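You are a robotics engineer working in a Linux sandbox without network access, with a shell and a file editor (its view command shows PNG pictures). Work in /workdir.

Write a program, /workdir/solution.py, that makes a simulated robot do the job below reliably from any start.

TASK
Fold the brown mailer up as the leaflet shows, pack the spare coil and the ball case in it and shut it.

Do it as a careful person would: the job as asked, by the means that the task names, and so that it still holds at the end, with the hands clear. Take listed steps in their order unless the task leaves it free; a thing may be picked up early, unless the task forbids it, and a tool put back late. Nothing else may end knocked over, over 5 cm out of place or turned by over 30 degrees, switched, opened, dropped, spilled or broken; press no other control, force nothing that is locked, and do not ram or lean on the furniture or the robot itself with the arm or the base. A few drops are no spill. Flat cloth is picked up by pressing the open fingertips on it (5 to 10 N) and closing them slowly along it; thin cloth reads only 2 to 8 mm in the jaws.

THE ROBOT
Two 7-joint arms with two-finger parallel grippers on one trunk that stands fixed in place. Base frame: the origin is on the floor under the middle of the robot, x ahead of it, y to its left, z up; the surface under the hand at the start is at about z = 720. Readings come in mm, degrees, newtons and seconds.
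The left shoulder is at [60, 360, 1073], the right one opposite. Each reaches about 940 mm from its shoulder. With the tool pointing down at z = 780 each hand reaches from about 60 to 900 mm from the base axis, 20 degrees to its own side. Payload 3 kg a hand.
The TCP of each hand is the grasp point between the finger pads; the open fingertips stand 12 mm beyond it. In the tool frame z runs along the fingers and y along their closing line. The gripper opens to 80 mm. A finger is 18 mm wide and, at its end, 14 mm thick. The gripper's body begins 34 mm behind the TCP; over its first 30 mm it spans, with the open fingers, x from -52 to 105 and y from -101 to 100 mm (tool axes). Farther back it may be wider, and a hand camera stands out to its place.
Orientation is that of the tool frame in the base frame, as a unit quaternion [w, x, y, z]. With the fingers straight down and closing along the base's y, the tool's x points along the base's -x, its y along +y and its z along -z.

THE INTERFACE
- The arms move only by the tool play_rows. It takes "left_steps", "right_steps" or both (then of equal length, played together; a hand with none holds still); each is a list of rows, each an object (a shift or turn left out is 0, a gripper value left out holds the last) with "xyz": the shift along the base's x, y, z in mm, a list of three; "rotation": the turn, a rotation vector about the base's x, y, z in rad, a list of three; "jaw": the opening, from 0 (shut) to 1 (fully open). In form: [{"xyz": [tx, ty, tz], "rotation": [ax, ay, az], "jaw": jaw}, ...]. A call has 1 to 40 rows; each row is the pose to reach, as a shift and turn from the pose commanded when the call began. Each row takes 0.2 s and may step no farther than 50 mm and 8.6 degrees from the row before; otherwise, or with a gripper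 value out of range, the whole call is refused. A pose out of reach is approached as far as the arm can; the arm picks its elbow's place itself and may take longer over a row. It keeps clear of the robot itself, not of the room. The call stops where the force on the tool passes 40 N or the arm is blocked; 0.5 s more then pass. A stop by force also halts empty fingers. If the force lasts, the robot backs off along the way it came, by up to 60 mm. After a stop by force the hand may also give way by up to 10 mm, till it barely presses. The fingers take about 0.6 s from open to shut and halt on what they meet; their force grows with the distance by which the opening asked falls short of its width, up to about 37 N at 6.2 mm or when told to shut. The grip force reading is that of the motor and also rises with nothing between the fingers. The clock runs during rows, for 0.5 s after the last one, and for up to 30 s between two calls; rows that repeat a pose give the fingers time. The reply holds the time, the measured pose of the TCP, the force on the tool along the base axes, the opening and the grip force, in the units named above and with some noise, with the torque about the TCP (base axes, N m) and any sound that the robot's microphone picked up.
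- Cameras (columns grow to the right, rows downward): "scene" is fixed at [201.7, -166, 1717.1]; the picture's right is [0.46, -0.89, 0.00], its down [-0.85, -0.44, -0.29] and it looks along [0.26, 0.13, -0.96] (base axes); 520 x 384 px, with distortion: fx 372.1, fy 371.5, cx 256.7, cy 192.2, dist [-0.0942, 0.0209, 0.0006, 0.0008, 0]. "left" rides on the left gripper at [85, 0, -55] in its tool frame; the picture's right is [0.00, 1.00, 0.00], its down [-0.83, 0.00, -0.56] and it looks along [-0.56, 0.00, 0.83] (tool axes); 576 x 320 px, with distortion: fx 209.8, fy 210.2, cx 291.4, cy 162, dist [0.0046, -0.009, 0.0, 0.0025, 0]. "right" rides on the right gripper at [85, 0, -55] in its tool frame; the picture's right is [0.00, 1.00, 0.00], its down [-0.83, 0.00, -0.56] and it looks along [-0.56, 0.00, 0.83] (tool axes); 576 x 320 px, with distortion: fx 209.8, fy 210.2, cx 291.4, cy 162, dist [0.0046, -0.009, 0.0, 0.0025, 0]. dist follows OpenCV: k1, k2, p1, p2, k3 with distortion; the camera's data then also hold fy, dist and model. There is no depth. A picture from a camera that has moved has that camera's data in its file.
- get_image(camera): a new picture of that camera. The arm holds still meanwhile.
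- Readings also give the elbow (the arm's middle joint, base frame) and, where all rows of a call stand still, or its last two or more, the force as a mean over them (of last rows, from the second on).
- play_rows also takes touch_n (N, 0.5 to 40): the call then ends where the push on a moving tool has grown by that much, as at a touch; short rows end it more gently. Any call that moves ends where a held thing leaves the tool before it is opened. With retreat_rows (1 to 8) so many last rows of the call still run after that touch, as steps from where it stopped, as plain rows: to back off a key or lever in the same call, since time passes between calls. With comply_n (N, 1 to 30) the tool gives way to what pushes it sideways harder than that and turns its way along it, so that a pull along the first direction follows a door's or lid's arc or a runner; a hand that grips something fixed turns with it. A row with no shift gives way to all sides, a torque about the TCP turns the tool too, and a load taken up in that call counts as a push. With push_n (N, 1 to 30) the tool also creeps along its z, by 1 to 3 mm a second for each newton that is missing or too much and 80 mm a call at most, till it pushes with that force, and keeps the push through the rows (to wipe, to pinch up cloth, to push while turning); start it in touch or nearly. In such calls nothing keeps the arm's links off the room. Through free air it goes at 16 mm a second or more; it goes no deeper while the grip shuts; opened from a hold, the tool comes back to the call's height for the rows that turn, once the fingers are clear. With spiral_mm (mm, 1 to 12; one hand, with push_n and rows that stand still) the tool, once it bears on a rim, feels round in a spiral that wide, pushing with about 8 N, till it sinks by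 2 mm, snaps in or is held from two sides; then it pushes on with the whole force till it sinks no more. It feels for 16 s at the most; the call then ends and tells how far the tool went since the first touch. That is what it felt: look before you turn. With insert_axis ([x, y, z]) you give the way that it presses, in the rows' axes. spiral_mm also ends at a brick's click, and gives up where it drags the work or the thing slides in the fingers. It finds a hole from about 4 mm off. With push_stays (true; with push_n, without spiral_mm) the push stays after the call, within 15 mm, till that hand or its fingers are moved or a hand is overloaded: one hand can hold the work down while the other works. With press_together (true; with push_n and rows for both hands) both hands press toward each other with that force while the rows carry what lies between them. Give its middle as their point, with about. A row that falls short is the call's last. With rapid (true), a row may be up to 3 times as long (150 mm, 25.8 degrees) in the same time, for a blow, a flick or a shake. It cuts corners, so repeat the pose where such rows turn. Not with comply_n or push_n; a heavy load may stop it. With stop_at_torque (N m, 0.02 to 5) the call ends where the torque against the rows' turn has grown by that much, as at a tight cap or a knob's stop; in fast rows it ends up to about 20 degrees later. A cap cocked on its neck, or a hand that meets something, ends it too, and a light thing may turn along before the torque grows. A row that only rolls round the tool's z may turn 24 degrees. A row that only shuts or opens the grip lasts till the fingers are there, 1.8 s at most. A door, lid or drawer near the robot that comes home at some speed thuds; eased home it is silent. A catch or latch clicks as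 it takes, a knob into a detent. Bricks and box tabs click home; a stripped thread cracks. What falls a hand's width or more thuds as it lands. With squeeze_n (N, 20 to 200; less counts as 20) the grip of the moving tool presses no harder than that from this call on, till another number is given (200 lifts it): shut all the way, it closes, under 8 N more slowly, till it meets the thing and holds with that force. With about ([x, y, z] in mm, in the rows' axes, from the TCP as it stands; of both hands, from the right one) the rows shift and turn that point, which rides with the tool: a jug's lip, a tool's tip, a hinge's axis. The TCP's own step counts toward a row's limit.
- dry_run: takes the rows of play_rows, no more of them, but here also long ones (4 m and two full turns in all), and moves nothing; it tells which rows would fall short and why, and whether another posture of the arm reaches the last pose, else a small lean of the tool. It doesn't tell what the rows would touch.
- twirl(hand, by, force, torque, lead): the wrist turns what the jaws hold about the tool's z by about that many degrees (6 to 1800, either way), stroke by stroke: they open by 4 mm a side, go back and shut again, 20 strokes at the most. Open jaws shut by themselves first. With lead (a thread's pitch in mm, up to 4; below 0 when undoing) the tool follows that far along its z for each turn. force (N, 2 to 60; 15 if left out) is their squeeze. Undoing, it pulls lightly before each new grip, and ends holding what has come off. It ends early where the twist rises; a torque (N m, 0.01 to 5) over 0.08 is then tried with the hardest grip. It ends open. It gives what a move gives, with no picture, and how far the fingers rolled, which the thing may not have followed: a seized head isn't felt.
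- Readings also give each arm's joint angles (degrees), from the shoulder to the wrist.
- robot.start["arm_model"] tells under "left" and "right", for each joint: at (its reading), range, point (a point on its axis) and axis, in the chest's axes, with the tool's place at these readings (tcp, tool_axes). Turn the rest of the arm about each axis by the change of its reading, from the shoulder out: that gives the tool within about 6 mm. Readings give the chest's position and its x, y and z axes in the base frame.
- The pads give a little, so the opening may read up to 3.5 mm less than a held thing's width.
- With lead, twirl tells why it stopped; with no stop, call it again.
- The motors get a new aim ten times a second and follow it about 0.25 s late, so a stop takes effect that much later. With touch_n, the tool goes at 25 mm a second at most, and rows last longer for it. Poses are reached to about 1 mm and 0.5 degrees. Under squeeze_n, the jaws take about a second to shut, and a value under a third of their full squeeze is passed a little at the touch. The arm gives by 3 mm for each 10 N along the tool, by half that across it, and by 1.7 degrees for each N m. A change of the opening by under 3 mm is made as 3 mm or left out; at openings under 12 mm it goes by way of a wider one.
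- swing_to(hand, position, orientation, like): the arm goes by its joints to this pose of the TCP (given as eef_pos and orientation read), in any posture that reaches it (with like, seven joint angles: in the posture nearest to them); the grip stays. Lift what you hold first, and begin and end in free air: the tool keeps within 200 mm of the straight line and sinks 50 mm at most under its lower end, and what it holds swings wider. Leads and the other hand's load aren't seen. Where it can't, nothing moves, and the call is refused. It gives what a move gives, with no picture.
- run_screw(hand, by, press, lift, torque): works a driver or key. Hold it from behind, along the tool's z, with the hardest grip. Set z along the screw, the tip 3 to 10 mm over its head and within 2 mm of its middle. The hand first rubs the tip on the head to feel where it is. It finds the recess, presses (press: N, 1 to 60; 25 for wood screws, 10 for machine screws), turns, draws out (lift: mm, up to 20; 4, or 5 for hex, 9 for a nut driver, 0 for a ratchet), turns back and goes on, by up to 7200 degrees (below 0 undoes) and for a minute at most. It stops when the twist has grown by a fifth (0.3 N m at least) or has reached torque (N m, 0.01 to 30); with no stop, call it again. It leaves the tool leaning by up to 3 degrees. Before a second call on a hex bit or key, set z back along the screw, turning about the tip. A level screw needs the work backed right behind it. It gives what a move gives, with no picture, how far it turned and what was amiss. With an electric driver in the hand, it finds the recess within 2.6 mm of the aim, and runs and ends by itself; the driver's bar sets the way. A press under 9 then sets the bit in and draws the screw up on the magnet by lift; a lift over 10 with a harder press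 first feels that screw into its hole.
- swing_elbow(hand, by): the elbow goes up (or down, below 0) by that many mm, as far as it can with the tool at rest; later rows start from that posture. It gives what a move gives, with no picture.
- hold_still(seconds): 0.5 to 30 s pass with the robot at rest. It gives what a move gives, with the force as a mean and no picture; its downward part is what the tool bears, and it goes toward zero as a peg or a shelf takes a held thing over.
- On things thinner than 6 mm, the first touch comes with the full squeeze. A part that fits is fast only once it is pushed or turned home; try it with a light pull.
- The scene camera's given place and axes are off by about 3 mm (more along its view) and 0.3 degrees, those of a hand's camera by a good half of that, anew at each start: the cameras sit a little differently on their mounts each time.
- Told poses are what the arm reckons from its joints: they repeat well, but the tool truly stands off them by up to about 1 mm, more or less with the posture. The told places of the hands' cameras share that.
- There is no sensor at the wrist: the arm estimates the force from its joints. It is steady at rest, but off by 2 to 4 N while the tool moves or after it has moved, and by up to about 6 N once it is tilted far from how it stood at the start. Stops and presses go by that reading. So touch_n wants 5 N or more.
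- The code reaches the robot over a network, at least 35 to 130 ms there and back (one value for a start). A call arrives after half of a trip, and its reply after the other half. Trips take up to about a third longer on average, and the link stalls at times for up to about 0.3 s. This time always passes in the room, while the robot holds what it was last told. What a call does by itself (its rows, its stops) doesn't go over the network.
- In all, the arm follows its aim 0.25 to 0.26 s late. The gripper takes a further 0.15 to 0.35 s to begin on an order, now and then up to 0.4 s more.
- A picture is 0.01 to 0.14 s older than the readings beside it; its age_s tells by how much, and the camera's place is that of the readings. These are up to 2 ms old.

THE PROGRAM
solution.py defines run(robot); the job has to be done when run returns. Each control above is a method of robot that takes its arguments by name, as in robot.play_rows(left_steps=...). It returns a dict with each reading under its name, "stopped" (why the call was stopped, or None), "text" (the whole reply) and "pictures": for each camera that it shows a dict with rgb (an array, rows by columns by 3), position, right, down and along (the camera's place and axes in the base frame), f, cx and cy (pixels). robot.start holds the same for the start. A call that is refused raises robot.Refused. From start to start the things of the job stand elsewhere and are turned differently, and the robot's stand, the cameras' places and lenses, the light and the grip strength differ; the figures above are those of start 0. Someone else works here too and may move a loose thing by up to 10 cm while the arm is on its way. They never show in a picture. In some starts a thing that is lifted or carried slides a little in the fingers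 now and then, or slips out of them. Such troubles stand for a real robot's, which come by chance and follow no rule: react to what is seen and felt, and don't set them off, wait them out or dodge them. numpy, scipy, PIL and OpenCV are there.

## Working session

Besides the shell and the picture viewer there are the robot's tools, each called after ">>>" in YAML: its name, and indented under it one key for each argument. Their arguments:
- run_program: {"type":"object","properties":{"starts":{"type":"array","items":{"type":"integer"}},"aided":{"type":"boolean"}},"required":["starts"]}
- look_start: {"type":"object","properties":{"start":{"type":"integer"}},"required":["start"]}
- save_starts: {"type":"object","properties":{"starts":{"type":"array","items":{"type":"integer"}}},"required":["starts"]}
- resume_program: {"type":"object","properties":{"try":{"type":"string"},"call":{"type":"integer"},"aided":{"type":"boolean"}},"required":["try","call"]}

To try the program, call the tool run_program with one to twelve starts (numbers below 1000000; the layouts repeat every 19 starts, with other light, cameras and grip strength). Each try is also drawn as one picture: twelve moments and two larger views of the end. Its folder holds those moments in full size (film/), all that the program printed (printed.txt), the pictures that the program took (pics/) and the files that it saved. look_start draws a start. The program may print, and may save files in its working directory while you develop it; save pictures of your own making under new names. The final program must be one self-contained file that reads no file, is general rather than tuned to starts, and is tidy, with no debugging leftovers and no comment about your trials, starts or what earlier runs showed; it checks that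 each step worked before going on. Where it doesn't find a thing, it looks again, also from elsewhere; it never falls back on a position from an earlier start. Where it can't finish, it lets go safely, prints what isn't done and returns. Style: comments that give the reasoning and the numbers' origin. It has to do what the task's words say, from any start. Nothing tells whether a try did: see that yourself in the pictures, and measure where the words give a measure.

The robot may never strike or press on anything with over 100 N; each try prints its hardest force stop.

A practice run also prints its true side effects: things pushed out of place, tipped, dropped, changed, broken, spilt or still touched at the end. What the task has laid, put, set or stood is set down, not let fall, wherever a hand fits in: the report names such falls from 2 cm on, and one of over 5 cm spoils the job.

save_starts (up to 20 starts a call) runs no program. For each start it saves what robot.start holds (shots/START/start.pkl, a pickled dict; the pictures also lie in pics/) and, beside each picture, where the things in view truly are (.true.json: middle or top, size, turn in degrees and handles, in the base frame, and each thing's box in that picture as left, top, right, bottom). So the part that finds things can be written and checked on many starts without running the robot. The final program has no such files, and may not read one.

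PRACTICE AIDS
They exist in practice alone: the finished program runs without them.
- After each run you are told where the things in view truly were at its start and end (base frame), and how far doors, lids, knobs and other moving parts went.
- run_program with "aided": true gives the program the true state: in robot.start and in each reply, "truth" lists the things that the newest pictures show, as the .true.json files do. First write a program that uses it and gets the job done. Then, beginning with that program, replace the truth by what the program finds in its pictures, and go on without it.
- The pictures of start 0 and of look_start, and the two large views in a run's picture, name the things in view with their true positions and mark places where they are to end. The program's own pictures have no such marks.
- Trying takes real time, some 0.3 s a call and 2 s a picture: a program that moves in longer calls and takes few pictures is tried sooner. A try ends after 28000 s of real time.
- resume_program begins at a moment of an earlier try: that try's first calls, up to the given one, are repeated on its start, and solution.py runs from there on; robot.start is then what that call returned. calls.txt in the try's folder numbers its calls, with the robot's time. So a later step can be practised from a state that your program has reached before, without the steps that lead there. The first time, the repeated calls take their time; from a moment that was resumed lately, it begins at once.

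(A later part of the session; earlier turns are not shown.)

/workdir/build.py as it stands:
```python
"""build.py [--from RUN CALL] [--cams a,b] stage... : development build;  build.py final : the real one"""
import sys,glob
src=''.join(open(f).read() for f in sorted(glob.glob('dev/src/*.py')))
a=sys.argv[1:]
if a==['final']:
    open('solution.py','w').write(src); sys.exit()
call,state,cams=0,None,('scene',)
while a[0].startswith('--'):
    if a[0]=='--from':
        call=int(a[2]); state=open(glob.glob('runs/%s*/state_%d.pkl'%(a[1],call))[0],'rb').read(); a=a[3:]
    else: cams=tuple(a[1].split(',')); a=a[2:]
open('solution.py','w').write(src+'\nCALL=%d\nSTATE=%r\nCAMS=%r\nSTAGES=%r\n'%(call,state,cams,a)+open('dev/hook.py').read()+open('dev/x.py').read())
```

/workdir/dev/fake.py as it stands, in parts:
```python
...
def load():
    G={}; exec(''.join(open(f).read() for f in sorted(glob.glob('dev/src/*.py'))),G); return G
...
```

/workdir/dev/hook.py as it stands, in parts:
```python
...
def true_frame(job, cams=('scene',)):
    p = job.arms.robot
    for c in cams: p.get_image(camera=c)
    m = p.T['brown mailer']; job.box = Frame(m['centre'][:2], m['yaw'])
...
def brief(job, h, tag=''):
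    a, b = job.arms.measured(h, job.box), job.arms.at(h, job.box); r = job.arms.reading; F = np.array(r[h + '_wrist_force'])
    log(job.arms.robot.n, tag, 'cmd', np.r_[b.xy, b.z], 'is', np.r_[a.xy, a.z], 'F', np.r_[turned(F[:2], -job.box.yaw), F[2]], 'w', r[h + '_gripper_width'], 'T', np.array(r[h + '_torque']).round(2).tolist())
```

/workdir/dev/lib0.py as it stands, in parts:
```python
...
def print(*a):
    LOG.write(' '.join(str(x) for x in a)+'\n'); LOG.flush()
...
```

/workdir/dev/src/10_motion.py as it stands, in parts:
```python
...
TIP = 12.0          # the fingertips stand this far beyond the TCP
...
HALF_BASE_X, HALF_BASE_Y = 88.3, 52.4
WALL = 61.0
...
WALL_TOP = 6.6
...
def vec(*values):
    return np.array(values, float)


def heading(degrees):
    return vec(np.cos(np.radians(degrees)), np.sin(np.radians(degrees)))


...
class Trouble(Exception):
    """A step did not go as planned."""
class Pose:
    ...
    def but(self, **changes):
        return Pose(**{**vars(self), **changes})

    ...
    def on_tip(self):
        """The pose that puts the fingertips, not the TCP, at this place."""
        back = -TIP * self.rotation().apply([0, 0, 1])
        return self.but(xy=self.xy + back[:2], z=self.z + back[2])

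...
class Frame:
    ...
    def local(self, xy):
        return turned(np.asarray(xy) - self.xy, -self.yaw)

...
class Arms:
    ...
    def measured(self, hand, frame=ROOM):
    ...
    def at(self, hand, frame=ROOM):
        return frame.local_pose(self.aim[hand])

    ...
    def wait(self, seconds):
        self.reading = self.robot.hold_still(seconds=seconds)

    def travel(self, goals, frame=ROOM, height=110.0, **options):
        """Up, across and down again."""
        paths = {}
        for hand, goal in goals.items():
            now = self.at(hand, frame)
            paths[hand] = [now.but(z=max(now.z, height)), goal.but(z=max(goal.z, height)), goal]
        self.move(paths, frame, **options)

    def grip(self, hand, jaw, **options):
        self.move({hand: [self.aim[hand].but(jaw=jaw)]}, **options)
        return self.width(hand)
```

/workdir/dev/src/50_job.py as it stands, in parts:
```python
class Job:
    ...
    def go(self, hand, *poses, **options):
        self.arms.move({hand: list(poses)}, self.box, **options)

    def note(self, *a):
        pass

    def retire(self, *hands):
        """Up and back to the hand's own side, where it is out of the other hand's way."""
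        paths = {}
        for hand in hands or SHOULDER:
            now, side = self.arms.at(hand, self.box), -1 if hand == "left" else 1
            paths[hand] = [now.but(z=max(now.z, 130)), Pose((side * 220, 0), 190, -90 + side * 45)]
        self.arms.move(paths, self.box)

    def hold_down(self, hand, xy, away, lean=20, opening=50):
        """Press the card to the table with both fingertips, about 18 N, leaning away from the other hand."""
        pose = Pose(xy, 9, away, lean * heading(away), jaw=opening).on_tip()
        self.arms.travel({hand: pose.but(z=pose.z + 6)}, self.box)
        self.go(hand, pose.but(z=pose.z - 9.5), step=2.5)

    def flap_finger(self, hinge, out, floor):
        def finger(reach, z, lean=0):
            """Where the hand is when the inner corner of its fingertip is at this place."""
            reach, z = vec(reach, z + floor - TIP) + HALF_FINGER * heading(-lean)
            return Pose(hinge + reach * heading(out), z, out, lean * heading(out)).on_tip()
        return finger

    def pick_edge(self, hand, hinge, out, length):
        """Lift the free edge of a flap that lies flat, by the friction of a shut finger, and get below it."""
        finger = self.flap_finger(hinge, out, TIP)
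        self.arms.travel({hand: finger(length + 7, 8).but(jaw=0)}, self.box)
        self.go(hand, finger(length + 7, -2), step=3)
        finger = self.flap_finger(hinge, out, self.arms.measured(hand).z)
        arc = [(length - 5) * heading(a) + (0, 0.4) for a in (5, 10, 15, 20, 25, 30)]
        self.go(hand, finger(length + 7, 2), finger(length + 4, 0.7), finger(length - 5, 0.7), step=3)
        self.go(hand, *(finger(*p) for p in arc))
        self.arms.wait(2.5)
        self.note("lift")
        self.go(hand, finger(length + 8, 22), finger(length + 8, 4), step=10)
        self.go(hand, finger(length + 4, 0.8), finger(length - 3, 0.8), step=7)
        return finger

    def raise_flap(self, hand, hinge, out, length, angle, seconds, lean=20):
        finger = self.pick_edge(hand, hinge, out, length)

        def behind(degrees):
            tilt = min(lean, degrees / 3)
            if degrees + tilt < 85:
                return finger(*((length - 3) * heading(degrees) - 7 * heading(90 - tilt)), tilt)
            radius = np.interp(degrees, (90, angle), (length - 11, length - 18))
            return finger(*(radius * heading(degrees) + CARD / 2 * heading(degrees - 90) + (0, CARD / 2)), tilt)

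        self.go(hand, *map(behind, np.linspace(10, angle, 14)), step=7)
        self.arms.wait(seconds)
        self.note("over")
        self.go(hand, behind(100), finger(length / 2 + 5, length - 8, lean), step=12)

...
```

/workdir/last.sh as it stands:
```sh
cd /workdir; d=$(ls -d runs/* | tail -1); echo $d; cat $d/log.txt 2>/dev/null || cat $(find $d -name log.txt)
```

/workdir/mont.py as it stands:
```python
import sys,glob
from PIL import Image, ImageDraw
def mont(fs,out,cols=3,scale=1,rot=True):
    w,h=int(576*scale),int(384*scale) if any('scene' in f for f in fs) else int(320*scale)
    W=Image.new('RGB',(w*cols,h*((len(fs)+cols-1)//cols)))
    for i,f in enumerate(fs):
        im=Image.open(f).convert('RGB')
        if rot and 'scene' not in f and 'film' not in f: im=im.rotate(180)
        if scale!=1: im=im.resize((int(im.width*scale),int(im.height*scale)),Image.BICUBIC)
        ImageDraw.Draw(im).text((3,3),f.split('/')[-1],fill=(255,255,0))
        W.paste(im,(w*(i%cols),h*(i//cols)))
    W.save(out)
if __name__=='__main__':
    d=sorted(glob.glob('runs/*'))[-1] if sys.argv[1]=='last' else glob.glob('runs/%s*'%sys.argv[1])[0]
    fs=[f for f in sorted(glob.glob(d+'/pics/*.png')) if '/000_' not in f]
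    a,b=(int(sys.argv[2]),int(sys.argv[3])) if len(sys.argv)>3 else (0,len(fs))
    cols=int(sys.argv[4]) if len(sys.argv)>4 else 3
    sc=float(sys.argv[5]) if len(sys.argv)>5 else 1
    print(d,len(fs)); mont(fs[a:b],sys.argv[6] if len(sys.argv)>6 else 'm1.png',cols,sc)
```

```bash
cd /workdir && ls runs/028_start7 && head -c 2500 runs/028_start7/calls.txt; echo; head -c 1500 runs/028_start7/printed.txt; python3 - <<'E'
import pickle,numpy as np
np.set_printoptions(precision=1,suppress=True,linewidth=200)
R=pickle.load(open('runs/028_start7/rec.pkl','rb'))
for n,kw,q,p in R[:12]:
    print(n,{k:(len(v),np.array(v[-1]['xyz']).round(1).tolist()) if 'steps' in k else v for k,v in kw.items()},p['left'][0],p['right'][0])
E
```

```text
calls.txt
film
film.png
log.txt
pics
printed.txt
rec.pkl
solution.py
state_0.pkl
state_1.pkl
state_24.pkl
state_25.pkl
state_44.pkl
state_45.pkl
state_60.pkl
state_61.pkl
state_80.pkl
state_81.pkl
state_83.pkl
1 2.2 s play_rows
2 6.9 s play_rows
3 8.9 s play_rows
4 11.9 s play_rows
5 13.5 s play_rows
6 15.1 s play_rows
7 16.1 s play_rows
8 18.4 s play_rows
9 20.0 s play_rows
10 21.0 s play_rows
11 22.8 s play_rows
12 25.9 s hold_still
13 26.0 s get_image
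14 26.1 s get_image
15 27.7 s play_rows
16 28.8 s play_rows
17 34.8 s play_rows
18 45.4 s hold_still
19 45.5 s get_image
20 45.6 s get_image
21 47.6 s play_rows
22 47.7 s get_image
23 47.8 s get_image
24 52.2 s play_rows
25 52.3 s get_image
26 55.1 s play_rows
27 57.1 s play_rows
28 59.8 s play_rows
29 61.2 s play_rows
30 63.2 s play_rows
31 65.0 s play_rows
32 68.1 s hold_still
33 68.2 s get_image
34 68.3 s get_image
35 69.7 s play_rows
36 70.7 s play_rows
37 75.1 s play_rows
38 85.7 s hold_still
39 85.8 s get_image
40 85.9 s get_image
41 87.8 s play_rows
42 87.8 s get_image
43 88.0 s get_image
44 90.6 s play_rows
45 90.7 s get_image
46 93.5 s play_rows
47 95.5 s play_rows
48 99.7 s play_rows
49 100.5 s play_rows
50 102.9 s play_rows
51 107.1 s play_rows
52 117.7 s hold_still
53 117.8 s get_image
54 117.9 s get_image
55 120.1 s play_rows
56 121.3 s play_rows
57 122.3 s play_rows
58 122.4 s get_image
59 122.5 s get_image
60 125.3 s play_rows
61 125.4 s get_image
62 128.2 s play_rows
63 130.2 s play_rows
64 132.8 s play_rows
65 134.2 s play_rows
66 136.2 s play_rows
67 138.0 s play_rows
68 141.1 s hold_still
69 141.2 s get_image
70 141.4 s get_image
71 143.0 s play_rows
72 144.0 s play_rows
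73 151.6 s play_rows
74 160.2 s hold_still
75 160.3 s get_image
76 160.4 s get_image
77 163.4 s play_rows
78 163.5 s get_image
79 163.6 s get_image
80 166.5 s play_rows
81 166.6 s get_image
82 169.4 s play_rows
83 171.4 s play_rows
84 174.0 s play_rows
85 177.0 s play_rows
86 177.1 s get_image
87 177.2 s get_image
88 179.7 s play_rows
89 179.8 s get_image
90 179.9 s get_image
91 181.5 s play_rows
92 181.6 s get_image
93 181.7 s get_image
94 183.1 s play_rows
95 183.2 s get_image
96 183.3 s get_image
97 184.4 s play_rows
98 184.5 s get_image
99 184.6 s get_image
100 186.6 s play_rows
101 186.7 s get_image
102 186.8 s get_image
103 188.2 s play_rows
104 188.3 s get_image
105 188.4 s get_image
106 189.7 s play_rows
107 191.3 s hold_still
108 191.4 s get_image
109 191.5 s get_image
110 193.1 s play_rows
111 194.8 s play_rows
112 194.9 s get_image
113 195.0 s get_image
114 195.2 s get_image

1 {'left_steps': (8, [-16.8, 55.5, -63.9]), 'right_steps': (8, [-9.5, -0.4, -110.5])} [540.0, 244.3, 910.2] [501.9, -194.4, 910.0]
2 {'left_steps': (20, [7.4, -230.1, -164.4])} [547.5, 14.5, 745.3] [501.9, -194.3, 910.1]
3 {'left_steps': (7, [0.0, 0.0, -15.5])} [547.7, 14.0, 738.1] [501.4, -194.2, 910.5]
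4 {'right_steps': (11, [-112.0, 204.5, -170.0])} [548.0, 13.8, 738.1] [389.3, 10.8, 739.5]
5 {'right_steps': (4, [0.0, 0.0, -10.0])} [548.1, 13.8, 738.5] [390.0, 9.8, 732.6]
6 {'left_steps': (5, [-0.5, 0.3, -8.4])} [548.4, 13.8, 738.2] [389.4, 10.9, 732.4]
7 {'right_steps': (2, [-0.2, 0.6, -2.6])} [548.4, 13.7, 738.2] [390.0, 11.9, 732.4]
8 {'right_steps': (7, [12.0, -1.0, 3.1])} [549.8, 13.5, 738.5] [399.3, 10.5, 733.0]
9 {'left_steps': (5, [-2.2, 0.6, -8.4])} [549.8, 13.5, 738.1] [398.7, 10.6, 733.1]
10 {'right_steps': (2, [2.5, -1.2, 0.1])} [550.0, 13.4, 738.1] [400.1, 9.8, 733.4]
11 {'right_steps': (6, [7.5, -0.7, 27.7])} [550.4, 13.3, 738.2] [409.7, 8.5, 760.5]
15 {'right_steps': (5, [-20.4, 1.8, -24.4])} [550.4, 13.3, 738.2] [388.3, 10.0, 736.6]
```

```bash
cd /workdir && cat > dev/x.py <<'E'
def chain(a,b,c,d):
    return WALL*heading(a)+WALL_TOP*heading(a+b)+d*heading(a+b+c)+(0,1.4)
def inner_pinch(side,a,b,c,d=36,jaw=None):
    r,z=chain(a,b,c,d); return Pose((side*(HALF_BASE_X+r),0),z,-90,(side*(90-a-b-c),0),jaw=jaw)
def x1(job):
    job.hold_down("right",(70,12),0,28)
    job.arms.travel({'left':inner_pinch(-1,27,67,11,80,jaw=40)},job.box,height=150)
    job.go('left',inner_pinch(-1,27,67,11),step=15)
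    job.arms.grip('left',0,squeeze_n=200); job.note('pinched')
    for a in ((10,70,20),(0,65,35),(0,45,55),(0,25,75),(0,0,100),(0,-20,120),(0,-20,130)):
        job.go('left',inner_pinch(-1,*a),step=3,turn=3); job.note(a); brief(job,'left')
    job.arms.wait(8); job.note('held'); brief(job,'left')
    job.arms.grip('left',60); job.note('open')
E
python3 build.py --from 028 81 --cams left,scene 'x1(job)'
```

```text
(no output)
```

>>> resume_program:
  try: "028_start7"
  call: 81
  aided: true

```text
start 7: the program ran to its end; ended at 198 s after 34 calls; force stops 2, the hardest at 40 N; side effects: spares is still touched; picture: runs/029_start7/film.png
truly, at the start (base frame, mm): brown mailer middle [521.0, 25.0, 721.0], turned -95.0 degrees; spare coil middle [614.0, 223.0, 729.0], turned -171.0 degrees; brown mailer inside top [525.0, 25.0, 723.0], turned -95.0 degrees; ball case middle [662.0, -241.0, 729.0], turned -132.0 degrees; brown mailer left wall top middle [535.0, 177.0, 721.0], turned to 0.0 degrees (shut 90.0, open 0.0); brown mailer left inner wall middle [538.0, 210.0, 721.0], turned to 0.0 degrees (shut 90.0, open 0.0); brown mailer left outer wall middle [532.0, 144.0, 721.0], turned to -0.0 degrees (shut 90.0, open 0.0); brown mailer left back ear middle [612.0, 125.0, 721.0], turned to 0.0 degrees (shut 90.0, open 0.0); brown mailer left front ear middle [450.0, 140.0, 721.0], turned to -0.0 degrees (shut 90.0, open 0.0); brown mailer left lid wing middle [694.0, 109.0, 721.0], turned to 0.0 degrees (shut 90.0, open 0.0); brown mailer right inner wall middle [504.0, -160.0, 721.0], turned to 0.0 degrees (shut 90.0, open 0.0); brown mailer right wall top middle [507.0, -127.0, 721.0], turned to 0.0 degrees (shut 90.0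, open 0.0); brown mailer back wall middle [604.0, 18.0, 721.0], turned to -0.0 degrees (shut 90.0, open 0.0); brown mailer right outer wall middle [510.0, -93.0, 721.0], turned to -0.0 degrees (shut 90.0, open 0.0); brown mailer front wall middle [439.0, 33.0, 721.0], turned to 0.0 degrees (shut 90.0, open 0.0); brown mailer right back ear middle [592.0, -90.0, 721.0], turned to 0.0 degrees (shut 90.0, open 0.0)
truly, at the end (base frame, mm): brown mailer middle [527.0, 22.0, 721.0], turned -95.0 degrees; spare coil middle [616.0, 223.0, 729.0], turned -171.0 degrees; brown mailer inside top [531.0, 21.0, 723.0], turned -95.0 degrees; brown mailer left inner wall middle [540.0, 170.0, 769.0], turned to 16.0 degrees (shut 90.0, open 0.0); brown mailer left wall top middle [540.0, 170.0, 736.0], turned to 66.3 degrees (shut 90.0, open 0.0); brown mailer left outer wall middle [538.0, 140.0, 727.0], turned to 10.3 degrees (shut 90.0, open 0.0); brown mailer right outer wall middle [517.0, -97.0, 722.0], turned to 0.0 degrees (shut 90.0, open 0.0); brown mailer right back ear middle [599.0, -93.0, 722.0], turned to 0.1 degrees (shut 90.0, open 0.0); brown mailer right wall top middle [514.0, -130.0, 722.0], turned to -0.0 degrees (shut 90.0, open 0.0); brown mailer left front ear middle [455.0, 136.0, 722.0], turned to -0.0 degrees (shut 90.0, open 0.0); brown mailer left back ear middle [616.0, 101.0, 745.0], turned to 85.5 degrees (shut 90.0, open 0.0); brown mailer right front ear middle [436.0, -79.0, 722.0], turned to -0.0 degrees (shut 90.0, open 0.0); brown mailer back wall middle [610.0, 15.0, 722.0], turned to 0.0 degrees (shut 90.0, open 0.0); brown mailer right inner wall middle [511.0, -164.0, 722.0], turned to -0.0 degrees (shut 90.0, open 0.0); brown mailer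 front wall middle [445.0, 29.0, 722.0], turned to 0.4 degrees (shut 90.0, open 0.0); brown mailer right lid wing middle [683.0, -92.0, 722.0], turned to 0.1 degrees (shut 90.0, open 0.0)
truly, parts that move: brown mailer left wall top turns from 90 (shut) to 0 (open) degrees: 0 at the start, 0 to 113.4 on the way, 66.3 at the end; brown mailer left inner wall turns from 90 (shut) to 0 (open) degrees: 0 at the start, 0 to 32.2 on the way, 16 at the end; brown mailer left outer wall turns from 90 (shut) to 0 (open) degrees: -0 at the start, -0.2 to 67.8 on the way, 10.3 at the end; brown mailer left back ear turns from 90 (shut) to 0 (open) degrees: 0 at the start, 0 to 145.2 on the way, 85.5 at the end; brown mailer left front ear turns from 90 (shut) to 0 (open) degrees: -0 at the start, -0 to -0 on the way, -0 at the end; brown mailer left lid wing turns from 90 (shut) to 0 (open) degrees: 0 at the start, 0 to 0.1 on the way, 0.1 at the end; brown mailer right inner wall turns from 90 (shut) to 0 (open) degrees: 0 at the start, 0 to 0 on the way, -0 at the end; brown mailer right wall top turns from 90 (shut) to 0 (open) degrees: 0 at the start, 0 to 0 on the way, -0 at the end
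```

```bash
cd /workdir && ./last.sh
```

```text
runs/029_start7
88 t=176 pinched: box[0 1] z0 yaw0 tilt0 lbe=86 liw=11 low=27 lwt=66
     l(-133 0 70) e[ 0.2  0.  -0.3] F[1 1 3] w3 q567(-45 41 55) Ey330 | r(76 12 18) e[-0.   0.3  7.7] F[ 2 -5 21] w50 q567(75 17 -126) Ey-243 | 
91 t=178 (10, 70, 20): box[0 1] z0 yaw0 tilt0 lbe=86 liw=13 low=10 lwt=76
     l(-143 0 54) e[ 0.6  0.2 -0.1] F[ 4 -2  2] w3 q567(-45 34 53) Ey344 | r(76 12 18) e[-0.1  0.4  7.7] F[ 1 -4 20] w50 q567(75 17 -126) Ey-243 | 
91  cmd [-143.3    0.    53.9] is [-142.7    0.2   53.8] F [ 4.1 -2.   1.9] w 2.8 T [0.02, -0.49, 0.0]
94 t=180 (0, 65, 35): box[0 1] z0 yaw0 tilt0 lbe=86 liw=18 lwt=81
     l(-145 0 43) e[1.2 0.2 0.4] F[ 3 -1  2] w3 q567(-46 33 54) Ey344 | r(75 13 18) e[-0.2  0.5  7.7] F[ 1 -4 21] w50 q567(75 17 -126) Ey-243 | 
94  cmd [-145.8    0.    42.8] is [-144.7    0.2   43.2] F [ 2.6 -1.   2.2] w 2.8 T [-0.03, -0.34, 0.09]
97 t=181 (0, 45, 55): box[0 1] z0 yaw0 tilt0 lbe=86 liw=18 lwt=80
     l(-145 0 43) e[2.6 0.3 1.5] F[ 4 -2  5] w3 q567(-46 33 54) Ey344 | r(75 13 18) e[-0.2  0.5  7.7] F[ 1 -4 20] w50 q567(75 17 -126) Ey-243 | 
97  cmd [-147.7    0.    41.5] is [-145.1    0.3   43. ] F [ 4.4 -2.4  4.7] w 2.8 T [-0.07, -0.45, 0.07]
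100 t=182 (0, 25, 75): box[0 1] z0 yaw0 tilt0 lbe=86 liw=21 lwt=77
     l(-146 0 43) e[3.4 0.2 3.2] F[ 6 -3  7] w3 q567(-46 33 53) Ey345 | r(75 13 18) e[-0.3  0.5  7.7] F[ 1 -4 20] w50 q567(75 17 -126) Ey-243 | 
100  cmd [-149.     0.    39.6] is [-145.7    0.2   42.8] F [ 6.3 -3.3  7.3] w 2.8 T [-0.12, -0.24, 0.1]
103 t=183 (0, 0, 100): box[0 1] z0 yaw0 tilt0 lbe=86 liw=23 lwt=75
     l(-146 0 43) e[3.9 0.2 5.8] F[ 6 -6 15] w3 q567(-46 33 53) Ey345 | r(75 13 18) e[-0.3  0.6  7.7] F[ 1 -3 19] w50 q567(75 17 -126) Ey-243 | 
103  cmd [-149.6    0.    36.9] is [-145.8    0.2   42.7] F [ 6.  -5.8 14.9] w 2.8 T [-0.13, -0.23, 0.19]
106 t=184 (0, -20, 120): box[-1  1] z0 yaw0 tilt0 lbe=86 liw=25 lwt=74
     l(-145 0 42) e[3.9 0.2 7.9] F[ 5 -8 20] w3 q567(-46 33 54) Ey344 | r(75 13 18) e[-0.4  0.6  7.7] F[ 0 -3 19] w50 q567(75 17 -126) Ey-243 | 
106  cmd [-149.3    0.    34.6] is [-145.4    0.2   42.5] F [ 4.6 -8.1 20.3] w 2.8 T [-0.13, -0.27, 0.15]
109 t=186 (0, -20, 130): box[-1  1] z0 yaw0 tilt0 lbe=86 liw=32 lwt=78
     l(-139 0 41) e[4.1 0.5 8.1] F[ 5 -6 20] w3 q567(-50 43 60) Ey315 | r(75 13 18) e[-0.4  0.6  7.7] F[-1 -2 19] w50 q567(75 17 -127) Ey-243 | 
109  cmd [-143.2    0.    33. ] is [-139.1    0.5   41.1] F [ 4.9 -6.5 19.7] w 2.8 T [0.09, 0.09, -0.11]
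112 t=195 held: box[-1  1] z0 yaw0 tilt0 lbe=86 liw=32 lwt=78
     l(-139 1 41) e[4.  1.  7.9] F[ 5 -5 20] w3 q567(-50 43 60) Ey315 | r(75 13 18) e[-0.7  0.9  7.6] F[ 0 -2 19] w50 q567(75 17 -127) Ey-243 | 
112  cmd [-143.2    0.    33. ] is [-139.2    1.    40.9] F [ 5.2 -4.7 20.3] w 2.8 T [0.06, 0.34, 0.02]
115 t=197 open: box[-1  1] z0 yaw0 tilt0 lbe=86 liw=16 low=10 lwt=66
     l(-139 1 41) e[4.3 1.1 8.3] F[ 1 -1  2] w60 q567(-50 43 60) Ey315 | r(75 13 18) e[-0.7  1.   7.6] F[ 0 -3 20] w50 q567(75 17 -126) Ey-243 | 
== call 115 after x1(job)
```

```bash
cd /workdir && python3 - <<'E'
import re
s=open('dev/src/50_job.py').read()
a=s.index('    def pick_edge'); b=s.index('    def raise_flap')
s=s[:a]+'''    def pick_edge(self, hand, hinge, out, length):
        """Lift the free edge of a flap that lies flat, by the friction of a shut finger, and get below it."""
        finger = self.flap_finger(hinge, out, TIP)
        self.arms.travel({hand: finger(length + 8, 5).but(jaw=0)}, self.box)
        self.go(hand, finger(length + 8, -1.5), step=0.8)
        floor = self.arms.measured(hand).z
        finger = self.flap_finger(hinge, out, floor)
        self.go(hand, finger(length + 8, 2), finger(length + 5, 0.8), step=3)
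        reach = length - 1.5
        for _ in range(6):
            self.go(hand, finger(reach, 0.8), step=2)
            lag = (self.arms.measured(hand, self.box).xy - self.arms.at(hand, self.box).xy) @ heading(out)
            if lag > 2.2:
                break
            reach -= 3 - max(lag, 0)
        else:
            raise Trouble("the flap's edge is not where it was seen")
        self.note("lag %.1f reach %.1f floor %.1f" % (lag, reach + lag - length, floor))
        finger = self.flap_finger(hinge + (reach + lag - length) * heading(out), out, floor)
        self.go(hand, *(finger(*((length - 3.5) * heading(a) + (0, 0.5))) for a in (3, 7, 12, 18, 24, 30)))
        self.arms.wait(2.5)
        self.note("lift")
        self.go(hand, finger(length + 8, 22), finger(length + 8, 4), step=10)
        self.go(hand, finger(length + 4, 0.8), finger(length - 3, 0.8), step=7)
        return finger

'''+s[b:]
open('dev/src/50_job.py','w').write(s)
E
python3 build.py --from 028 1 --cams scene,left 'job.front_wall()' 'true_frame(job,("left",))' 'job.front_ear()' 'true_frame(job,("left",))' 'job.raise_side(-1)' 'true_frame(job,("left",))' 'job.hold_down("right",(125,0),0,28)' 'job.roll_side(-1)'
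```

```text
(no output)
```

>>> resume_program:
  try: "028_start7"
  call: 1
  aided: true

```text
start 7: the program ran to its end; ended at 164 s after 101 calls; force stops 2, the hardest at 40 N; side effects: none; picture: runs/030_start7/film.png
truly, at the start (base frame, mm): brown mailer middle [521.0, 25.0, 721.0], turned -95.0 degrees; spare coil middle [614.0, 223.0, 729.0], turned -171.0 degrees; brown mailer inside top [525.0, 25.0, 723.0], turned -95.0 degrees; ball case middle [662.0, -241.0, 729.0], turned -132.0 degrees; brown mailer left wall top middle [535.0, 177.0, 721.0], turned to 0.0 degrees (shut 90.0, open 0.0); brown mailer left inner wall middle [538.0, 210.0, 721.0], turned to 0.0 degrees (shut 90.0, open 0.0); brown mailer left outer wall middle [532.0, 144.0, 721.0], turned to -0.0 degrees (shut 90.0, open 0.0); brown mailer left back ear middle [612.0, 125.0, 721.0], turned to 0.0 degrees (shut 90.0, open 0.0); brown mailer left front ear middle [450.0, 140.0, 721.0], turned to -0.0 degrees (shut 90.0, open 0.0); brown mailer left lid wing middle [694.0, 109.0, 721.0], turned to 0.0 degrees (shut 90.0, open 0.0); brown mailer right inner wall middle [504.0, -160.0, 721.0], turned to 0.0 degrees (shut 90.0, open 0.0); brown mailer right wall top middle [507.0, -127.0, 721.0], turned to 0.0 degrees (shut 90.0, open 0.0); brown mailer back wall middle [604.0, 18.0, 721.0], turned to -0.0 degrees (shut 90.0, open 0.0); brown mailer right outer wall middle [510.0, -93.0, 721.0], turned to -0.0 degrees (shut 90.0, open 0.0); brown mailer front wall middle [439.0, 33.0, 721.0], turned to 0.0 degrees (shut 90.0, open 0.0); brown mailer right back ear middle [592.0, -90.0, 721.0], turned to 0.0 degrees (shut 90.0, open 0.0)
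truly, at the end (base frame, mm): brown mailer middle [527.0, 21.0, 722.0], turned -94.0 degrees; spare coil middle [615.0, 223.0, 729.0], turned -171.0 degrees; brown mailer inside top [531.0, 21.0, 723.0], turned -94.0 degrees; ball case middle [662.0, -241.0, 729.0], turned -132.0 degrees; brown mailer left inner wall middle [541.0, 206.0, 727.0], turned to 12.0 degrees (shut 90.0, open 0.0); brown mailer right inner wall middle [512.0, -164.0, 722.0], turned to -0.0 degrees (shut 90.0, open 0.0); brown mailer left wall top middle [539.0, 174.0, 722.0], turned to -1.5 degrees (shut 90.0, open 0.0); brown mailer right wall top middle [515.0, -131.0, 722.0], turned to 0.8 degrees (shut 90.0, open 0.0); brown mailer left outer wall middle [536.0, 140.0, 722.0], turned to 0.1 degrees (shut 90.0, open 0.0); brown mailer right outer wall middle [518.0, -97.0, 722.0], turned to -0.0 degrees (shut 90.0, open 0.0); brown mailer left front ear middle [454.0, 135.0, 722.0], turned to -0.0 degrees (shut 90.0, open 0.0); brown mailer left back ear middle [617.0, 123.0, 722.0], turned to 0.0 degrees (shut 90.0, open 0.0); brown mailer right back ear middle [600.0, -93.0, 722.0], turned to 0.1 degrees (shut 90.0, open 0.0); brown mailer right front ear middle [437.0, -80.0, 722.0], turned to 0.0 degrees (shut 90.0, open 0.0); brown mailer right lid wing middle [683.0, -91.0, 722.0], turned to 0.1 degrees (shut 90.0, open 0.0); brown mailer left lid wing middle [699.0, 107.0, 722.0], turned to 0.0 degrees (shut 90.0, open 0.0)
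truly, parts that move: brown mailer left wall top turns from 90 (shut) to 0 (open) degrees: 0 at the start, -1.5 to 14 on the way, -1.5 at the end; brown mailer left inner wall turns from 90 (shut) to 0 (open) degrees: 0 at the start, 0 to 14.6 on the way, 12 at the end; brown mailer left outer wall turns from 90 (shut) to 0 (open) degrees: -0 at the start, -0 to 0.2 on the way, 0.1 at the end; brown mailer left back ear turns from 90 (shut) to 0 (open) degrees: 0 at the start, 0 to 0 on the way, 0 at the end; brown mailer left front ear turns from 90 (shut) to 0 (open) degrees: -0 at the start, -0 to -0 on the way, -0 at the end; brown mailer left lid wing turns from 90 (shut) to 0 (open) degrees: 0 at the start, 0 to 0 on the way, 0 at the end; brown mailer right inner wall turns from 90 (shut) to 0 (open) degrees: 0 at the start, 0 to 0 on the way, -0 at the end; brown mailer right wall top turns from 90 (shut) to 0 (open) degrees: 0 at the start, 0 to 0.8 on the way, 0.8 at the end
```

```bash
cd /workdir && ./last.sh
```

```text
runs/030_start7
   ! 8 ['stopped in row 2 (left hand): the force on the tool passed its limit at 40 N (the readings are from after the stop); the commanded pose is now the measured one']
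13 t=21 lag 2.8 reach -2.4 floor 12.2: box[1 3] z0 yaw0 tilt0 
     l(9 29 18) e[0.4 1.6 8. ] F[-3 -4 20] w50 q567(-6 58 -138) Ey287 | r(26 -120 12) e[ 0.2 -2.8 -0.7] F[ 0 -7  2] w0 q567(-11 14 60) Ey-197 | 
17 t=27 lift: box[1 4] z0 yaw0 tilt0 
     l(9 30 18) e[0.6 2.7 8.1] F[-2 -2 18] w50 q567(-6 58 -137) Ey287 | r(26 -109 42) e[ 0.3 -0.1  0. ] F[-1 -2  0] w0 q567(-10 18 58) Ey-212 | 
   ! 20 ['stopped in row 4 (left hand): the force on the tool passed its limit at 40 N (the readings are from after the stop); the commanded pose is now the measured one']
25 t=49 over: box[2 5] z0 yaw0 tilt0 
     l(9 31 18) e[0.8 3.4 8. ] F[ 0  0 17] w50 q567(-6 58 -138) Ey287 | r(26 -32 40) e[0.4 0.2 0.2] F[ 1 -2  0] w0 q567(-23 4 74) Ey-150 | 
28 t=51 front wall: box[2 5] z0 yaw0 tilt0 
     l(9 31 18) e[0.8 3.4 8. ] F[ 0  1 17] w50 q567(-6 58 -138) Ey287 | r(26 -98 62) e[-0.1 -0.1  0.6] F[1 1 0] w0 q567(-24 4 81) Ey-153 | 
== call 29 after job.front_wall()
== call 30 after true_frame(job,("left",))
39 t=83 over: box[0 0] z1 yaw0 tilt0 
     l(-59 -33 42) e[ 0.1  0.1 -0.1] F[-1  1 -1] w0 q567(-33 22 -3) Ey306 | r(65 81 18) e[-0.5  0.9  7.5] F[ 0 -6 19] w50 q567(59 20 -113) Ey-249 | 
44 t=88 front ear: box[0 0] z1 yaw0 tilt0 
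     l(-85 -20 110) e[ 0.   0.1 -0.1] F[0 0 0] w25 q567(-14 28 34) Ey306 | r(65 81 18) e[-0.5  1.   7.5] F[ 0 -6 19] w50 q567(59 20 -113) Ey-249 | 
== call 45 after job.front_ear()
== call 46 after true_frame(job,("left",))
54 t=103 lag 3.4 reach 1.9 floor 12.7: box[-1  0] z0 yaw0 tilt0 
     l(-224 -0 13) e[-3.4 -0.  -0.2] F[-6  0 -1] w0 q567(-29 16 -61) Ey362 | r(41 13 18) e[-0.1  1.   7.8] F[ 2 -7 20] w50 q567(70 14 -120) Ey-233 | 
58 t=108 lift: box[0 0] z0 yaw0 tilt0 liw=15 lwt=14
     l(-216 1 43) e[-3.5  0.7  1.3] F[-7 -1  2] w0 q567(-26 19 -62) Ey363 | r(41 14 18) e[0.2 1.5 7.5] F[ 3 -6 20] w50 q567(70 14 -120) Ey-233 | 
64 t=127 over: box[2 1] z0 yaw1 tilt0 liw=12
     l(-62 -0 61) e[ 0.  -0.  -0.1] F[ 1 -2  0] w0 q567(-6 13 -72) Ey364 | r(42 14 18) e[1.1 2.4 7.5] F[ 3 -4 19] w50 q567(70 14 -120) Ey-234 | 
67 t=131 side: box[2 1] z0 yaw1 tilt0 liw=12
     l(-176 -1 92) e[ 0.1 -0.6 -0.1] F[-1  1  0] w0 q567(-3 19 -85) Ey428 | r(42 14 18) e[1.1 2.5 7.5] F[ 2 -3 20] w50 q567(70 14 -120) Ey-234 | 
== call 68 after job.raise_side(-1)
== call 69 after true_frame(job,("left",))
== call 71 after job.hold_down("right",(125,0),0,28)
75 t=144 (50, 46, 33, 45): box[0 0] z0 yaw0 tilt0 liw=12
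     l(-126 -12 68) e[ 0.3 -0.1  0.1] F[-1  2 -1] w45 q567(41 17 -30) Ey396 | r(131 0 18) e[0.2 0.3 7.5] F[ 1 -5 21] w50 q567(80 20 -135) Ey-257 | 
78 t=147 (1.4, 46, 33, 45): box[0 0] z0 yaw0 tilt0 liw=12
     l(-78 -12 68) e[-0.4  0.1 -0.3] F[-1  0  0] w45 q567(41 14 -26) Ey374 | r(131 0 18) e[0.2 0.4 7.5] F[ 2 -5 22] w50 q567(80 20 -135) Ey-257 | 
81 t=149 (1.4, 44, 16, 42): box[0 0] z0 yaw0 tilt0 liw=12
     l(-73 -12 61) e[ 0.1 -0.2 -0.2] F[-3  0  1] w42 q567(25 15 -2) Ey293 | r(131 0 18) e[0.2 0.4 7.5] F[ 1 -5 21] w50 q567(80 21 -136) Ey-257 | 
84 t=150 (1.4, 42, 0, 36): box[0 0] z0 yaw0 tilt0 liw=12
     l(-72 -12 54) e[-0.4 -0.1  0. ] F[0 0 0] w36 q567(6 22 22) Ey233 | r(131 1 18) e[0.1 0.5 7.5] F[ 2 -5 21] w50 q567(80 21 -136) Ey-257 | 
87 t=152 (1.4, 32, 0, 30): box[0 0] z0 yaw0 tilt0 liw=12
     l(-75 -12 44) e[0.2 0.1 0.4] F[ 0 -2  0] w30 q567(6 20 22) Ey231 | r(131 1 18) e[0.1 0.5 7.5] F[ 2 -6 22] w50 q567(80 21 -136) Ey-257 | 
90 t=153 (1.4, 24, 0, 22): box[0 0] z0 yaw0 tilt0 liw=12
     l(-79 -12 36) e[-0.2  0.1  0. ] F[ 0 -1  0] w22 q567(6 20 21) Ey231 | r(131 1 18) e[0.1 0.5 7.5] F[ 2 -6 22] w50 q567(80 21 -136) Ey-257 | 
93 t=155 (1.4, 24, 0, 15): box[0 0] z0 yaw0 tilt0 liw=12
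     l(-82 -12 36) e[ 0.2  0.4 -0.1] F[ 1 -1  0] w15 q567(6 19 21) Ey232 | r(131 1 18) e[0.1 0.5 7.5] F[ 2 -5 22] w50 q567(80 21 -136) Ey-257 | 
97 t=158 shut: box[0 0] z0 yaw0 tilt0 liw=12
     l(-85 -12 36) e[-0.2  0.   0.1] F[ 1 -2  0] w0 q567(6 19 20) Ey233 | r(131 1 18) e[0.1 0.6 7.5] F[ 2 -5 22] w50 q567(80 21 -136) Ey-257 | 
101 t=161 rolled: box[0 0] z0 yaw0 tilt0 liw=12
     l(-85 -12 129) e[ 0.2  0.3 -0.6] F[0 0 0] w30 q567(4 30 22) Ey265 | r(131 1 18) e[0.1 0.7 7.5] F[ 2 -5 22] w50 q567(80 21 -136) Ey-257 | 
== call 102 after job.roll_side(-1)
```

```bash
cd /workdir && cat > dev/x.py <<'E'
def ang(job,name,cam='right'):
    p=job.arms.robot; p.get_image(camera=cam); m=p.T['brown mailer']
    return '%s=%s box%s'%(name,p.new.get(name,{}).get('now'),job.box.local(m['centre'][:2]).round())
def x1(job,pre,hold):
    true_frame(job,('left',))
    job.hold_down(*hold)
    hand,hinge,out,length='right',vec(26,-HALF_BASE_Y),-90,WALL
    finger = job.flap_finger(hinge, out, 12.3)
    job.arms.travel({hand: finger(length + 8, 5).but(jaw=0)}, job.box,height=40)
    job.go(hand,finger(length+5,0.9),step=2)
    for r in np.arange(1,-pre-.1,-1.5):
        job.go(hand,finger(length+r,0.9),step=1); brief(job,hand,r)
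    brief(job,'left')
    for a in (1,2,4,7,12,18,24):
        job.go(hand,finger(*((length-pre)*heading(a)+(0,.9)))); brief(job,hand,'a%d %s'%(a,ang(job,'front wall')))
    job.go(hand,finger(length+10,25)); job.retire('left')
E
python3 build.py --from 028 1 --cams scene,left 'x1(job,5,("left",(10,30),105,10))'; python3 dev/fake.py 521 25 -95 'job.hold_down("left",(10,30),105,10); job.go("right",Pose((26,-122),100,-90),Pose((26,-122),13,-90))' 2>&1 | tail -3
```

```text
base x 521
job.hold_down("left",(10,30) gap(-37, 'hub', 'l7', 4, 6) lim(30, 'r', 'q4', 4) elbowY-327 far+152 err0 t9
```

```bash
cd /workdir && python3 build.py --from 028 1 --cams scene,left 'x1(job,5,("left",(10,22),105,28))'
```

```text
(no output)
```

>>> resume_program:
  try: "028_start7"
  call: 1
  aided: true

```text
start 7: the program ran to its end; ended at 30 s after 26 calls; force stops 0; side effects: none; picture: runs/031_start7/film.png
truly, at the start (base frame, mm): brown mailer middle [521.0, 25.0, 721.0], turned -95.0 degrees; spare coil middle [614.0, 223.0, 729.0], turned -171.0 degrees; brown mailer inside top [525.0, 25.0, 723.0], turned -95.0 degrees; ball case middle [662.0, -241.0, 729.0], turned -132.0 degrees; brown mailer left wall top middle [535.0, 177.0, 721.0], turned to 0.0 degrees (shut 90.0, open 0.0); brown mailer left inner wall middle [538.0, 210.0, 721.0], turned to 0.0 degrees (shut 90.0, open 0.0); brown mailer left outer wall middle [532.0, 144.0, 721.0], turned to -0.0 degrees (shut 90.0, open 0.0); brown mailer left back ear middle [612.0, 125.0, 721.0], turned to 0.0 degrees (shut 90.0, open 0.0); brown mailer left front ear middle [450.0, 140.0, 721.0], turned to -0.0 degrees (shut 90.0, open 0.0); brown mailer left lid wing middle [694.0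, 109.0, 721.0], turned to 0.0 degrees (shut 90.0, open 0.0); brown mailer right inner wall middle [504.0, -160.0, 721.0], turned to 0.0 degrees (shut 90.0, open 0.0); brown mailer right wall top middle [507.0, -127.0, 721.0], turned to 0.0 degrees (shut 90.0, open 0.0); brown mailer back wall middle [604.0, 18.0, 721.0], turned to -0.0 degrees (shut 90.0, open 0.0); brown mailer right outer wall middle [510.0, -93.0, 721.0], turned to -0.0 degrees (shut 90.0, open 0.0); brown mailer front wall middle [439.0, 33.0, 721.0], turned to 0.0 degrees (shut 90.0, open 0.0); brown mailer right back ear middle [592.0, -90.0, 721.0], turned to 0.0 degrees (shut 90.0, open 0.0)
truly, at the end (base frame, mm): brown mailer middle [523.0, 24.0, 722.0], turned -95.0 degrees; spare coil middle [614.0, 223.0, 729.0], turned -171.0 degrees; brown mailer inside top [527.0, 24.0, 723.0], turned -95.0 degrees; ball case middle [662.0, -241.0, 729.0], turned -132.0 degrees; brown mailer front wall middle [441.0, 32.0, 722.0], turned to -0.0 degrees (shut 90.0, open 0.0); brown mailer right front ear middle [432.0, -76.0, 722.0], turned to 0.0 degrees (shut 90.0, open 0.0); brown mailer left front ear middle [452.0, 139.0, 722.0], turned to 0.0 degrees (shut 90.0, open 0.0); brown mailer right outer wall middle [513.0, -94.0, 722.0], turned to 0.0 degrees (shut 90.0, open 0.0); brown mailer right wall top middle [510.0, -128.0, 722.0], turned to -0.0 degrees (shut 90.0, open 0.0); brown mailer left inner wall middle [540.0, 210.0, 722.0], turned to -0.0 degrees (shut 90.0, open 0.0); brown mailer left wall top middle [537.0, 176.0, 722.0], turned to -0.0 degrees (shut 90.0, open 0.0); brown mailer left outer wall middle [534.0, 143.0, 722.0], turned to 0.0 degrees (shut 90.0, open 0.0); brown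 mailer right inner wall middle [507.0, -161.0, 722.0], turned to -0.0 degrees (shut 90.0, open 0.0); brown mailer back wall middle [606.0, 17.0, 722.0], turned to 0.0 degrees (shut 90.0, open 0.0); brown mailer right back ear middle [595.0, -91.0, 722.0], turned to 0.0 degrees (shut 90.0, open 0.0); brown mailer left back ear middle [614.0, 124.0, 722.0], turned to 0.0 degrees (shut 90.0, open 0.0)
truly, parts that move: brown mailer left wall top turns from 90 (shut) to 0 (open) degrees: 0 at the start, 0 to 0 on the way, -0 at the end; brown mailer left inner wall turns from 90 (shut) to 0 (open) degrees: 0 at the start, 0 to 0 on the way, -0 at the end; brown mailer left outer wall turns from 90 (shut) to 0 (open) degrees: -0 at the start, -0 to -0 on the way, 0 at the end; brown mailer left back ear turns from 90 (shut) to 0 (open) degrees: 0 at the start, 0 to 0 on the way, 0 at the end; brown mailer left front ear turns from 90 (shut) to 0 (open) degrees: -0 at the start, -0 to -0 on the way, 0 at the end; brown mailer left lid wing turns from 90 (shut) to 0 (open) degrees: 0 at the start, 0 to 0 on the way, 0 at the end; brown mailer right inner wall turns from 90 (shut) to 0 (open) degrees: 0 at the start, 0 to 0 on the way, -0 at the end; brown mailer right wall top turns from 90 (shut) to 0 (open) degrees: 0 at the start, 0 to 0 on the way, -0 at the end
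```

```bash
cd /workdir && ./last.sh; python3 mont.py last 2 8 3 1
```

```text
runs/031_start7
7 1.0 cmd [  26.  -123.4   13.2] is [  26.  -123.8   13.4] F [ 0.2 -2.5  0.9] w 0.0 T [-0.16, -0.26, 0.04]
8 -0.5 cmd [  26.  -121.9   13.2] is [  25.9 -122.6   13.7] F [ 0.3 -2.4 -0.1] w 0.0 T [-0.07, -0.28, -0.04]
9 -2.0 cmd [  26.  -120.4   13.2] is [  25.8 -121.7   13.1] F [ 0.3 -4.7  0.7] w 0.0 T [-0.12, -0.25, -0.06]
10 -3.5 cmd [  26.  -118.9   13.2] is [  25.9 -121.    13.1] F [ 1.2 -6.3  1.3] w 0.0 T [-0.1, -0.24, -0.04]
11 -5.0 cmd [  26.  -117.4   13.2] is [  26.2 -120.1   13. ] F [ 0.3 -8.4  2.2] w 0.0 T [-0.13, -0.22, -0.05]
11  cmd [ 8.5 27.4 10.1] is [ 8.9 29.4 18.3] F [-2.4 -2.8 18.8] w 49.9 T [0.35, -0.39, 0.1]
13 a1 front wall=0.5 box[1. 2.] cmd [  26.  -117.4   14.2] is [  26.3 -119.9   13.5] F [ 0.3 -8.   0.9] w 0.0 T [-0.12, -0.21, -0.09]
15 a2 front wall=1.1 box[1. 2.] cmd [  26.  -117.4   15.2] is [  26.6 -120.    14.1] F [ 1.3 -7.1  0.4] w 0.0 T [-0.13, -0.23, -0.1]
17 a4 front wall=3.1 box[1. 2.] cmd [  26.  -117.3   17.1] is [  26.4 -119.9   16.4] F [-0.3 -6.5 -1.3] w 0.0 T [-0.25, -0.06, -0.1]
19 a7 front wall=4.9 box[1. 3.] cmd [  26. -117.   20.] is [  25.9 -119.6   18.5] F [ 0.6 -7.6 -1.7] w 0.0 T [-0.24, -0.02, -0.09]
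21 a12 front wall=8.7 box[1. 3.] cmd [  26.  -116.2   24.8] is [  25.9 -119.1   23.3] F [-0.2 -7.6 -2.3] w 0.0 T [-0.16, -0.01, -0.18]
23 a18 front wall=-0.0 box[1. 3.] cmd [  26.  -114.7   30.5] is [  25.9 -114.4   30.6] F [-0.9 -1.2  0.5] w 0.0 T [-0.19, -0.2, -0.18]
25 a24 front wall=-0.0 box[1. 3.] cmd [  26.  -112.6   36. ] is [  25.7 -112.6   36. ] F [-0.8 -0.5 -0.4] w 0.0 T [-0.29, 0.01, -0.14]
== call 27 after x1(job,5,("left",(10,22),105,28))
runs/031_start7 8
```

View /workdir/m1.png

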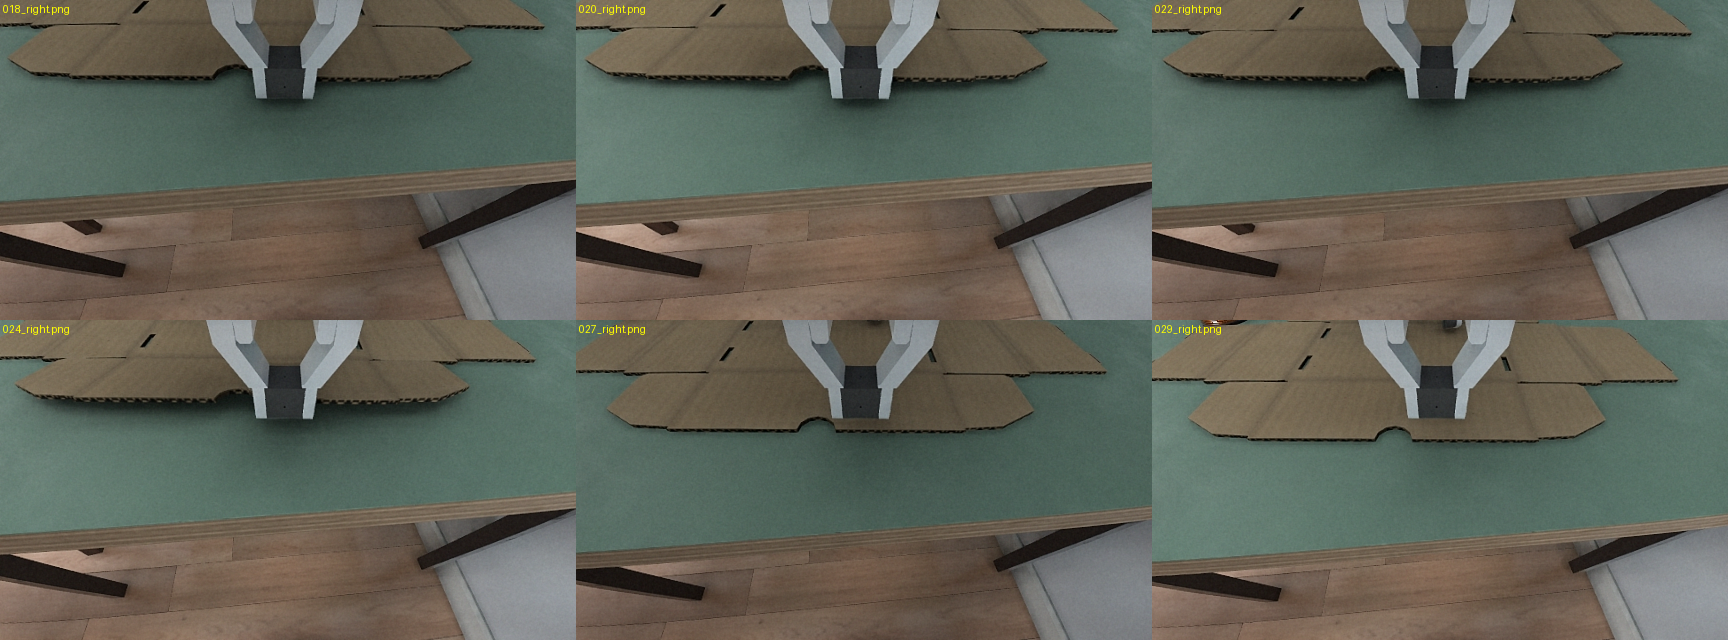

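```bash
cd /workdir && cat >> dev/x.py <<'E'
def x2(job,pre,hold):
    true_frame(job,('left',))
    job.hold_down(*hold)
    hand,hinge,out,length='right',vec(26,-HALF_BASE_Y),-90,WALL
    def finger(reach,z,tilt=4):
        r,z=vec(reach,z+0.3)+35*heading(180-tilt)
        return Pose(hinge+r*heading(out),z,180,tilt*heading(out),jaw=70).on_tip()
    job.arms.travel({hand: finger(length + 8, 8)}, job.box,height=60)
    job.go(hand,finger(length+8,-1),step=1); brief(job,hand,'floor')
    job.go(hand,finger(length+8,3),finger(length+5,1.8),step=2)
    for r in np.arange(1,-pre-.1,-1.5):
        job.go(hand,finger(length+r,1.8),step=1); brief(job,hand,r)
    brief(job,'left')
    for a in (4,12,18,24,32,40):
        job.go(hand,finger(*((length-pre)*heading(a)+(0,1.8)))); brief(job,hand,'a%d %s'%(a,ang(job,'front wall')))
    job.arms.wait(3); brief(job,hand,ang(job,'front wall'))
    job.go(hand,finger(length+10,40)); brief(job,hand,ang(job,'front wall'))
E
python3 dev/fake.py 521 25 -95 'job.hold_down("left",(-70,0),180,28); job.go("right",Pose((26,-88),100,180),Pose((26,-88),13,180),Pose((26,10),40,180))' 2>&1 | tail -1;  python3 dev/fake.py 521 25 -95 'job.hold_down("left",(-70,0),180,28); job.go("right",Pose((26,-88),100,0),Pose((26,-88),13,0),Pose((26,10),40,0))' 2>&1 | tail -1; python3 dev/fake.py 521 25 -95 'job.hold_down("left",(-40,0),180,28); job.go("right",Pose((40,-88),100,0,(10,0)),Pose((40,-88),13,0,(0,0)),Pose((40,10),40,0,(20,0)))' 2>&1 | tail -1;python3 dev/fake.py 521 25 -95 'job.hold_down("left",(-40,0),180,28); job.go("right",Pose((40,-88),100,0,(20,0)),Pose((40,-88),13,0,(20,0)),Pose((40,10),40,0,(20,0)))' 2>&1 | tail -1
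```

```text
job.hold_down("left",(-70,0) gap(-41, 'hub', 'hub', 5, 37) lim(9, 'r', 'q7', 4) elbowY-327 far+117 err0 t21
job.hold_down("left",(-70,0) gap(-5, 'hub', 'l7', 4, 11) lim(32, 'r', 'q4', 4) elbowY-327 far+117 err0 t8
job.hold_down("left",(-40,0) gap(-9, 'hub', 'l7', 4, 9) lim(31, 'r', 'q4', 4) elbowY-327 far+116 err0 t8
job.hold_down("left",(-40,0) gap(1, 'hub', 'hub', 4, 13) lim(27, 'r', 'q6', 4) elbowY-327 far+116 err0 t8
```

```bash
cd /workdir && sed -i 's/r,z=vec(reach,z+0.3)+35\*heading(180-tilt)/r,z=vec(reach,z+0.3)+15*heading(180-tilt)/; s/return Pose(hinge+r\*heading(out),z,180,tilt\*heading(out),jaw=70)/return Pose(hinge+r*heading(out),z,0,tilt*heading(out),jaw=30)/; s/def finger(reach,z,tilt=4)/def finger(reach,z,tilt=8)/' dev/x.py && python3 dev/fake.py 521 25 -95 'job.hold_down("left",(10,35),105,28); job.go("right",Pose((26,-108),100,0,(0,-8)),Pose((26,-100),13,0,(0,-8)),Pose((26,-80),50,0,(0,-8)))' 'job.retire(); job.front_wall()' 2>&1 | tail -2; python3 build.py --from 028 1 --cams scene,left 'x2(job,4,("left",(10,35),105,28))'
```

```text
  File "<string>", line 231, in pick_edge
Trouble: the flap's edge is not where it was seen
```

```bash
cd /workdir && python3 dev/fake.py 521 25 -95 'job.hold_down("left",(10,35),105,28); job.go("right",Pose((26,-108),100,0,(0,-8)),Pose((26,-100),13,0,(0,-8)),Pose((26,-80),50,0,(0,-8)))' 'job.retire();job.hold_down("left",(10,22),105,28); job.go("right",Pose((26,-128),100,-90),Pose((26,-120),13,-90),Pose((26,-100),40,-90,(0,-10)),Pose((26,-35),40,-90,(0,-20)))'  2>&1 | tail -2
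```

```text
job.hold_down("left",(10,35) gap(14, 'hub', 'palm', 4, 5) lim(30, 'r', 'q4', 4) elbowY-327 far+200 err0 t9
job.retire();job.hold_down(" gap(5, 'cam', 'palm', 5, 3) lim(30, 'r', 'q4', 8) elbowY-328 far+200 err0 t14
```

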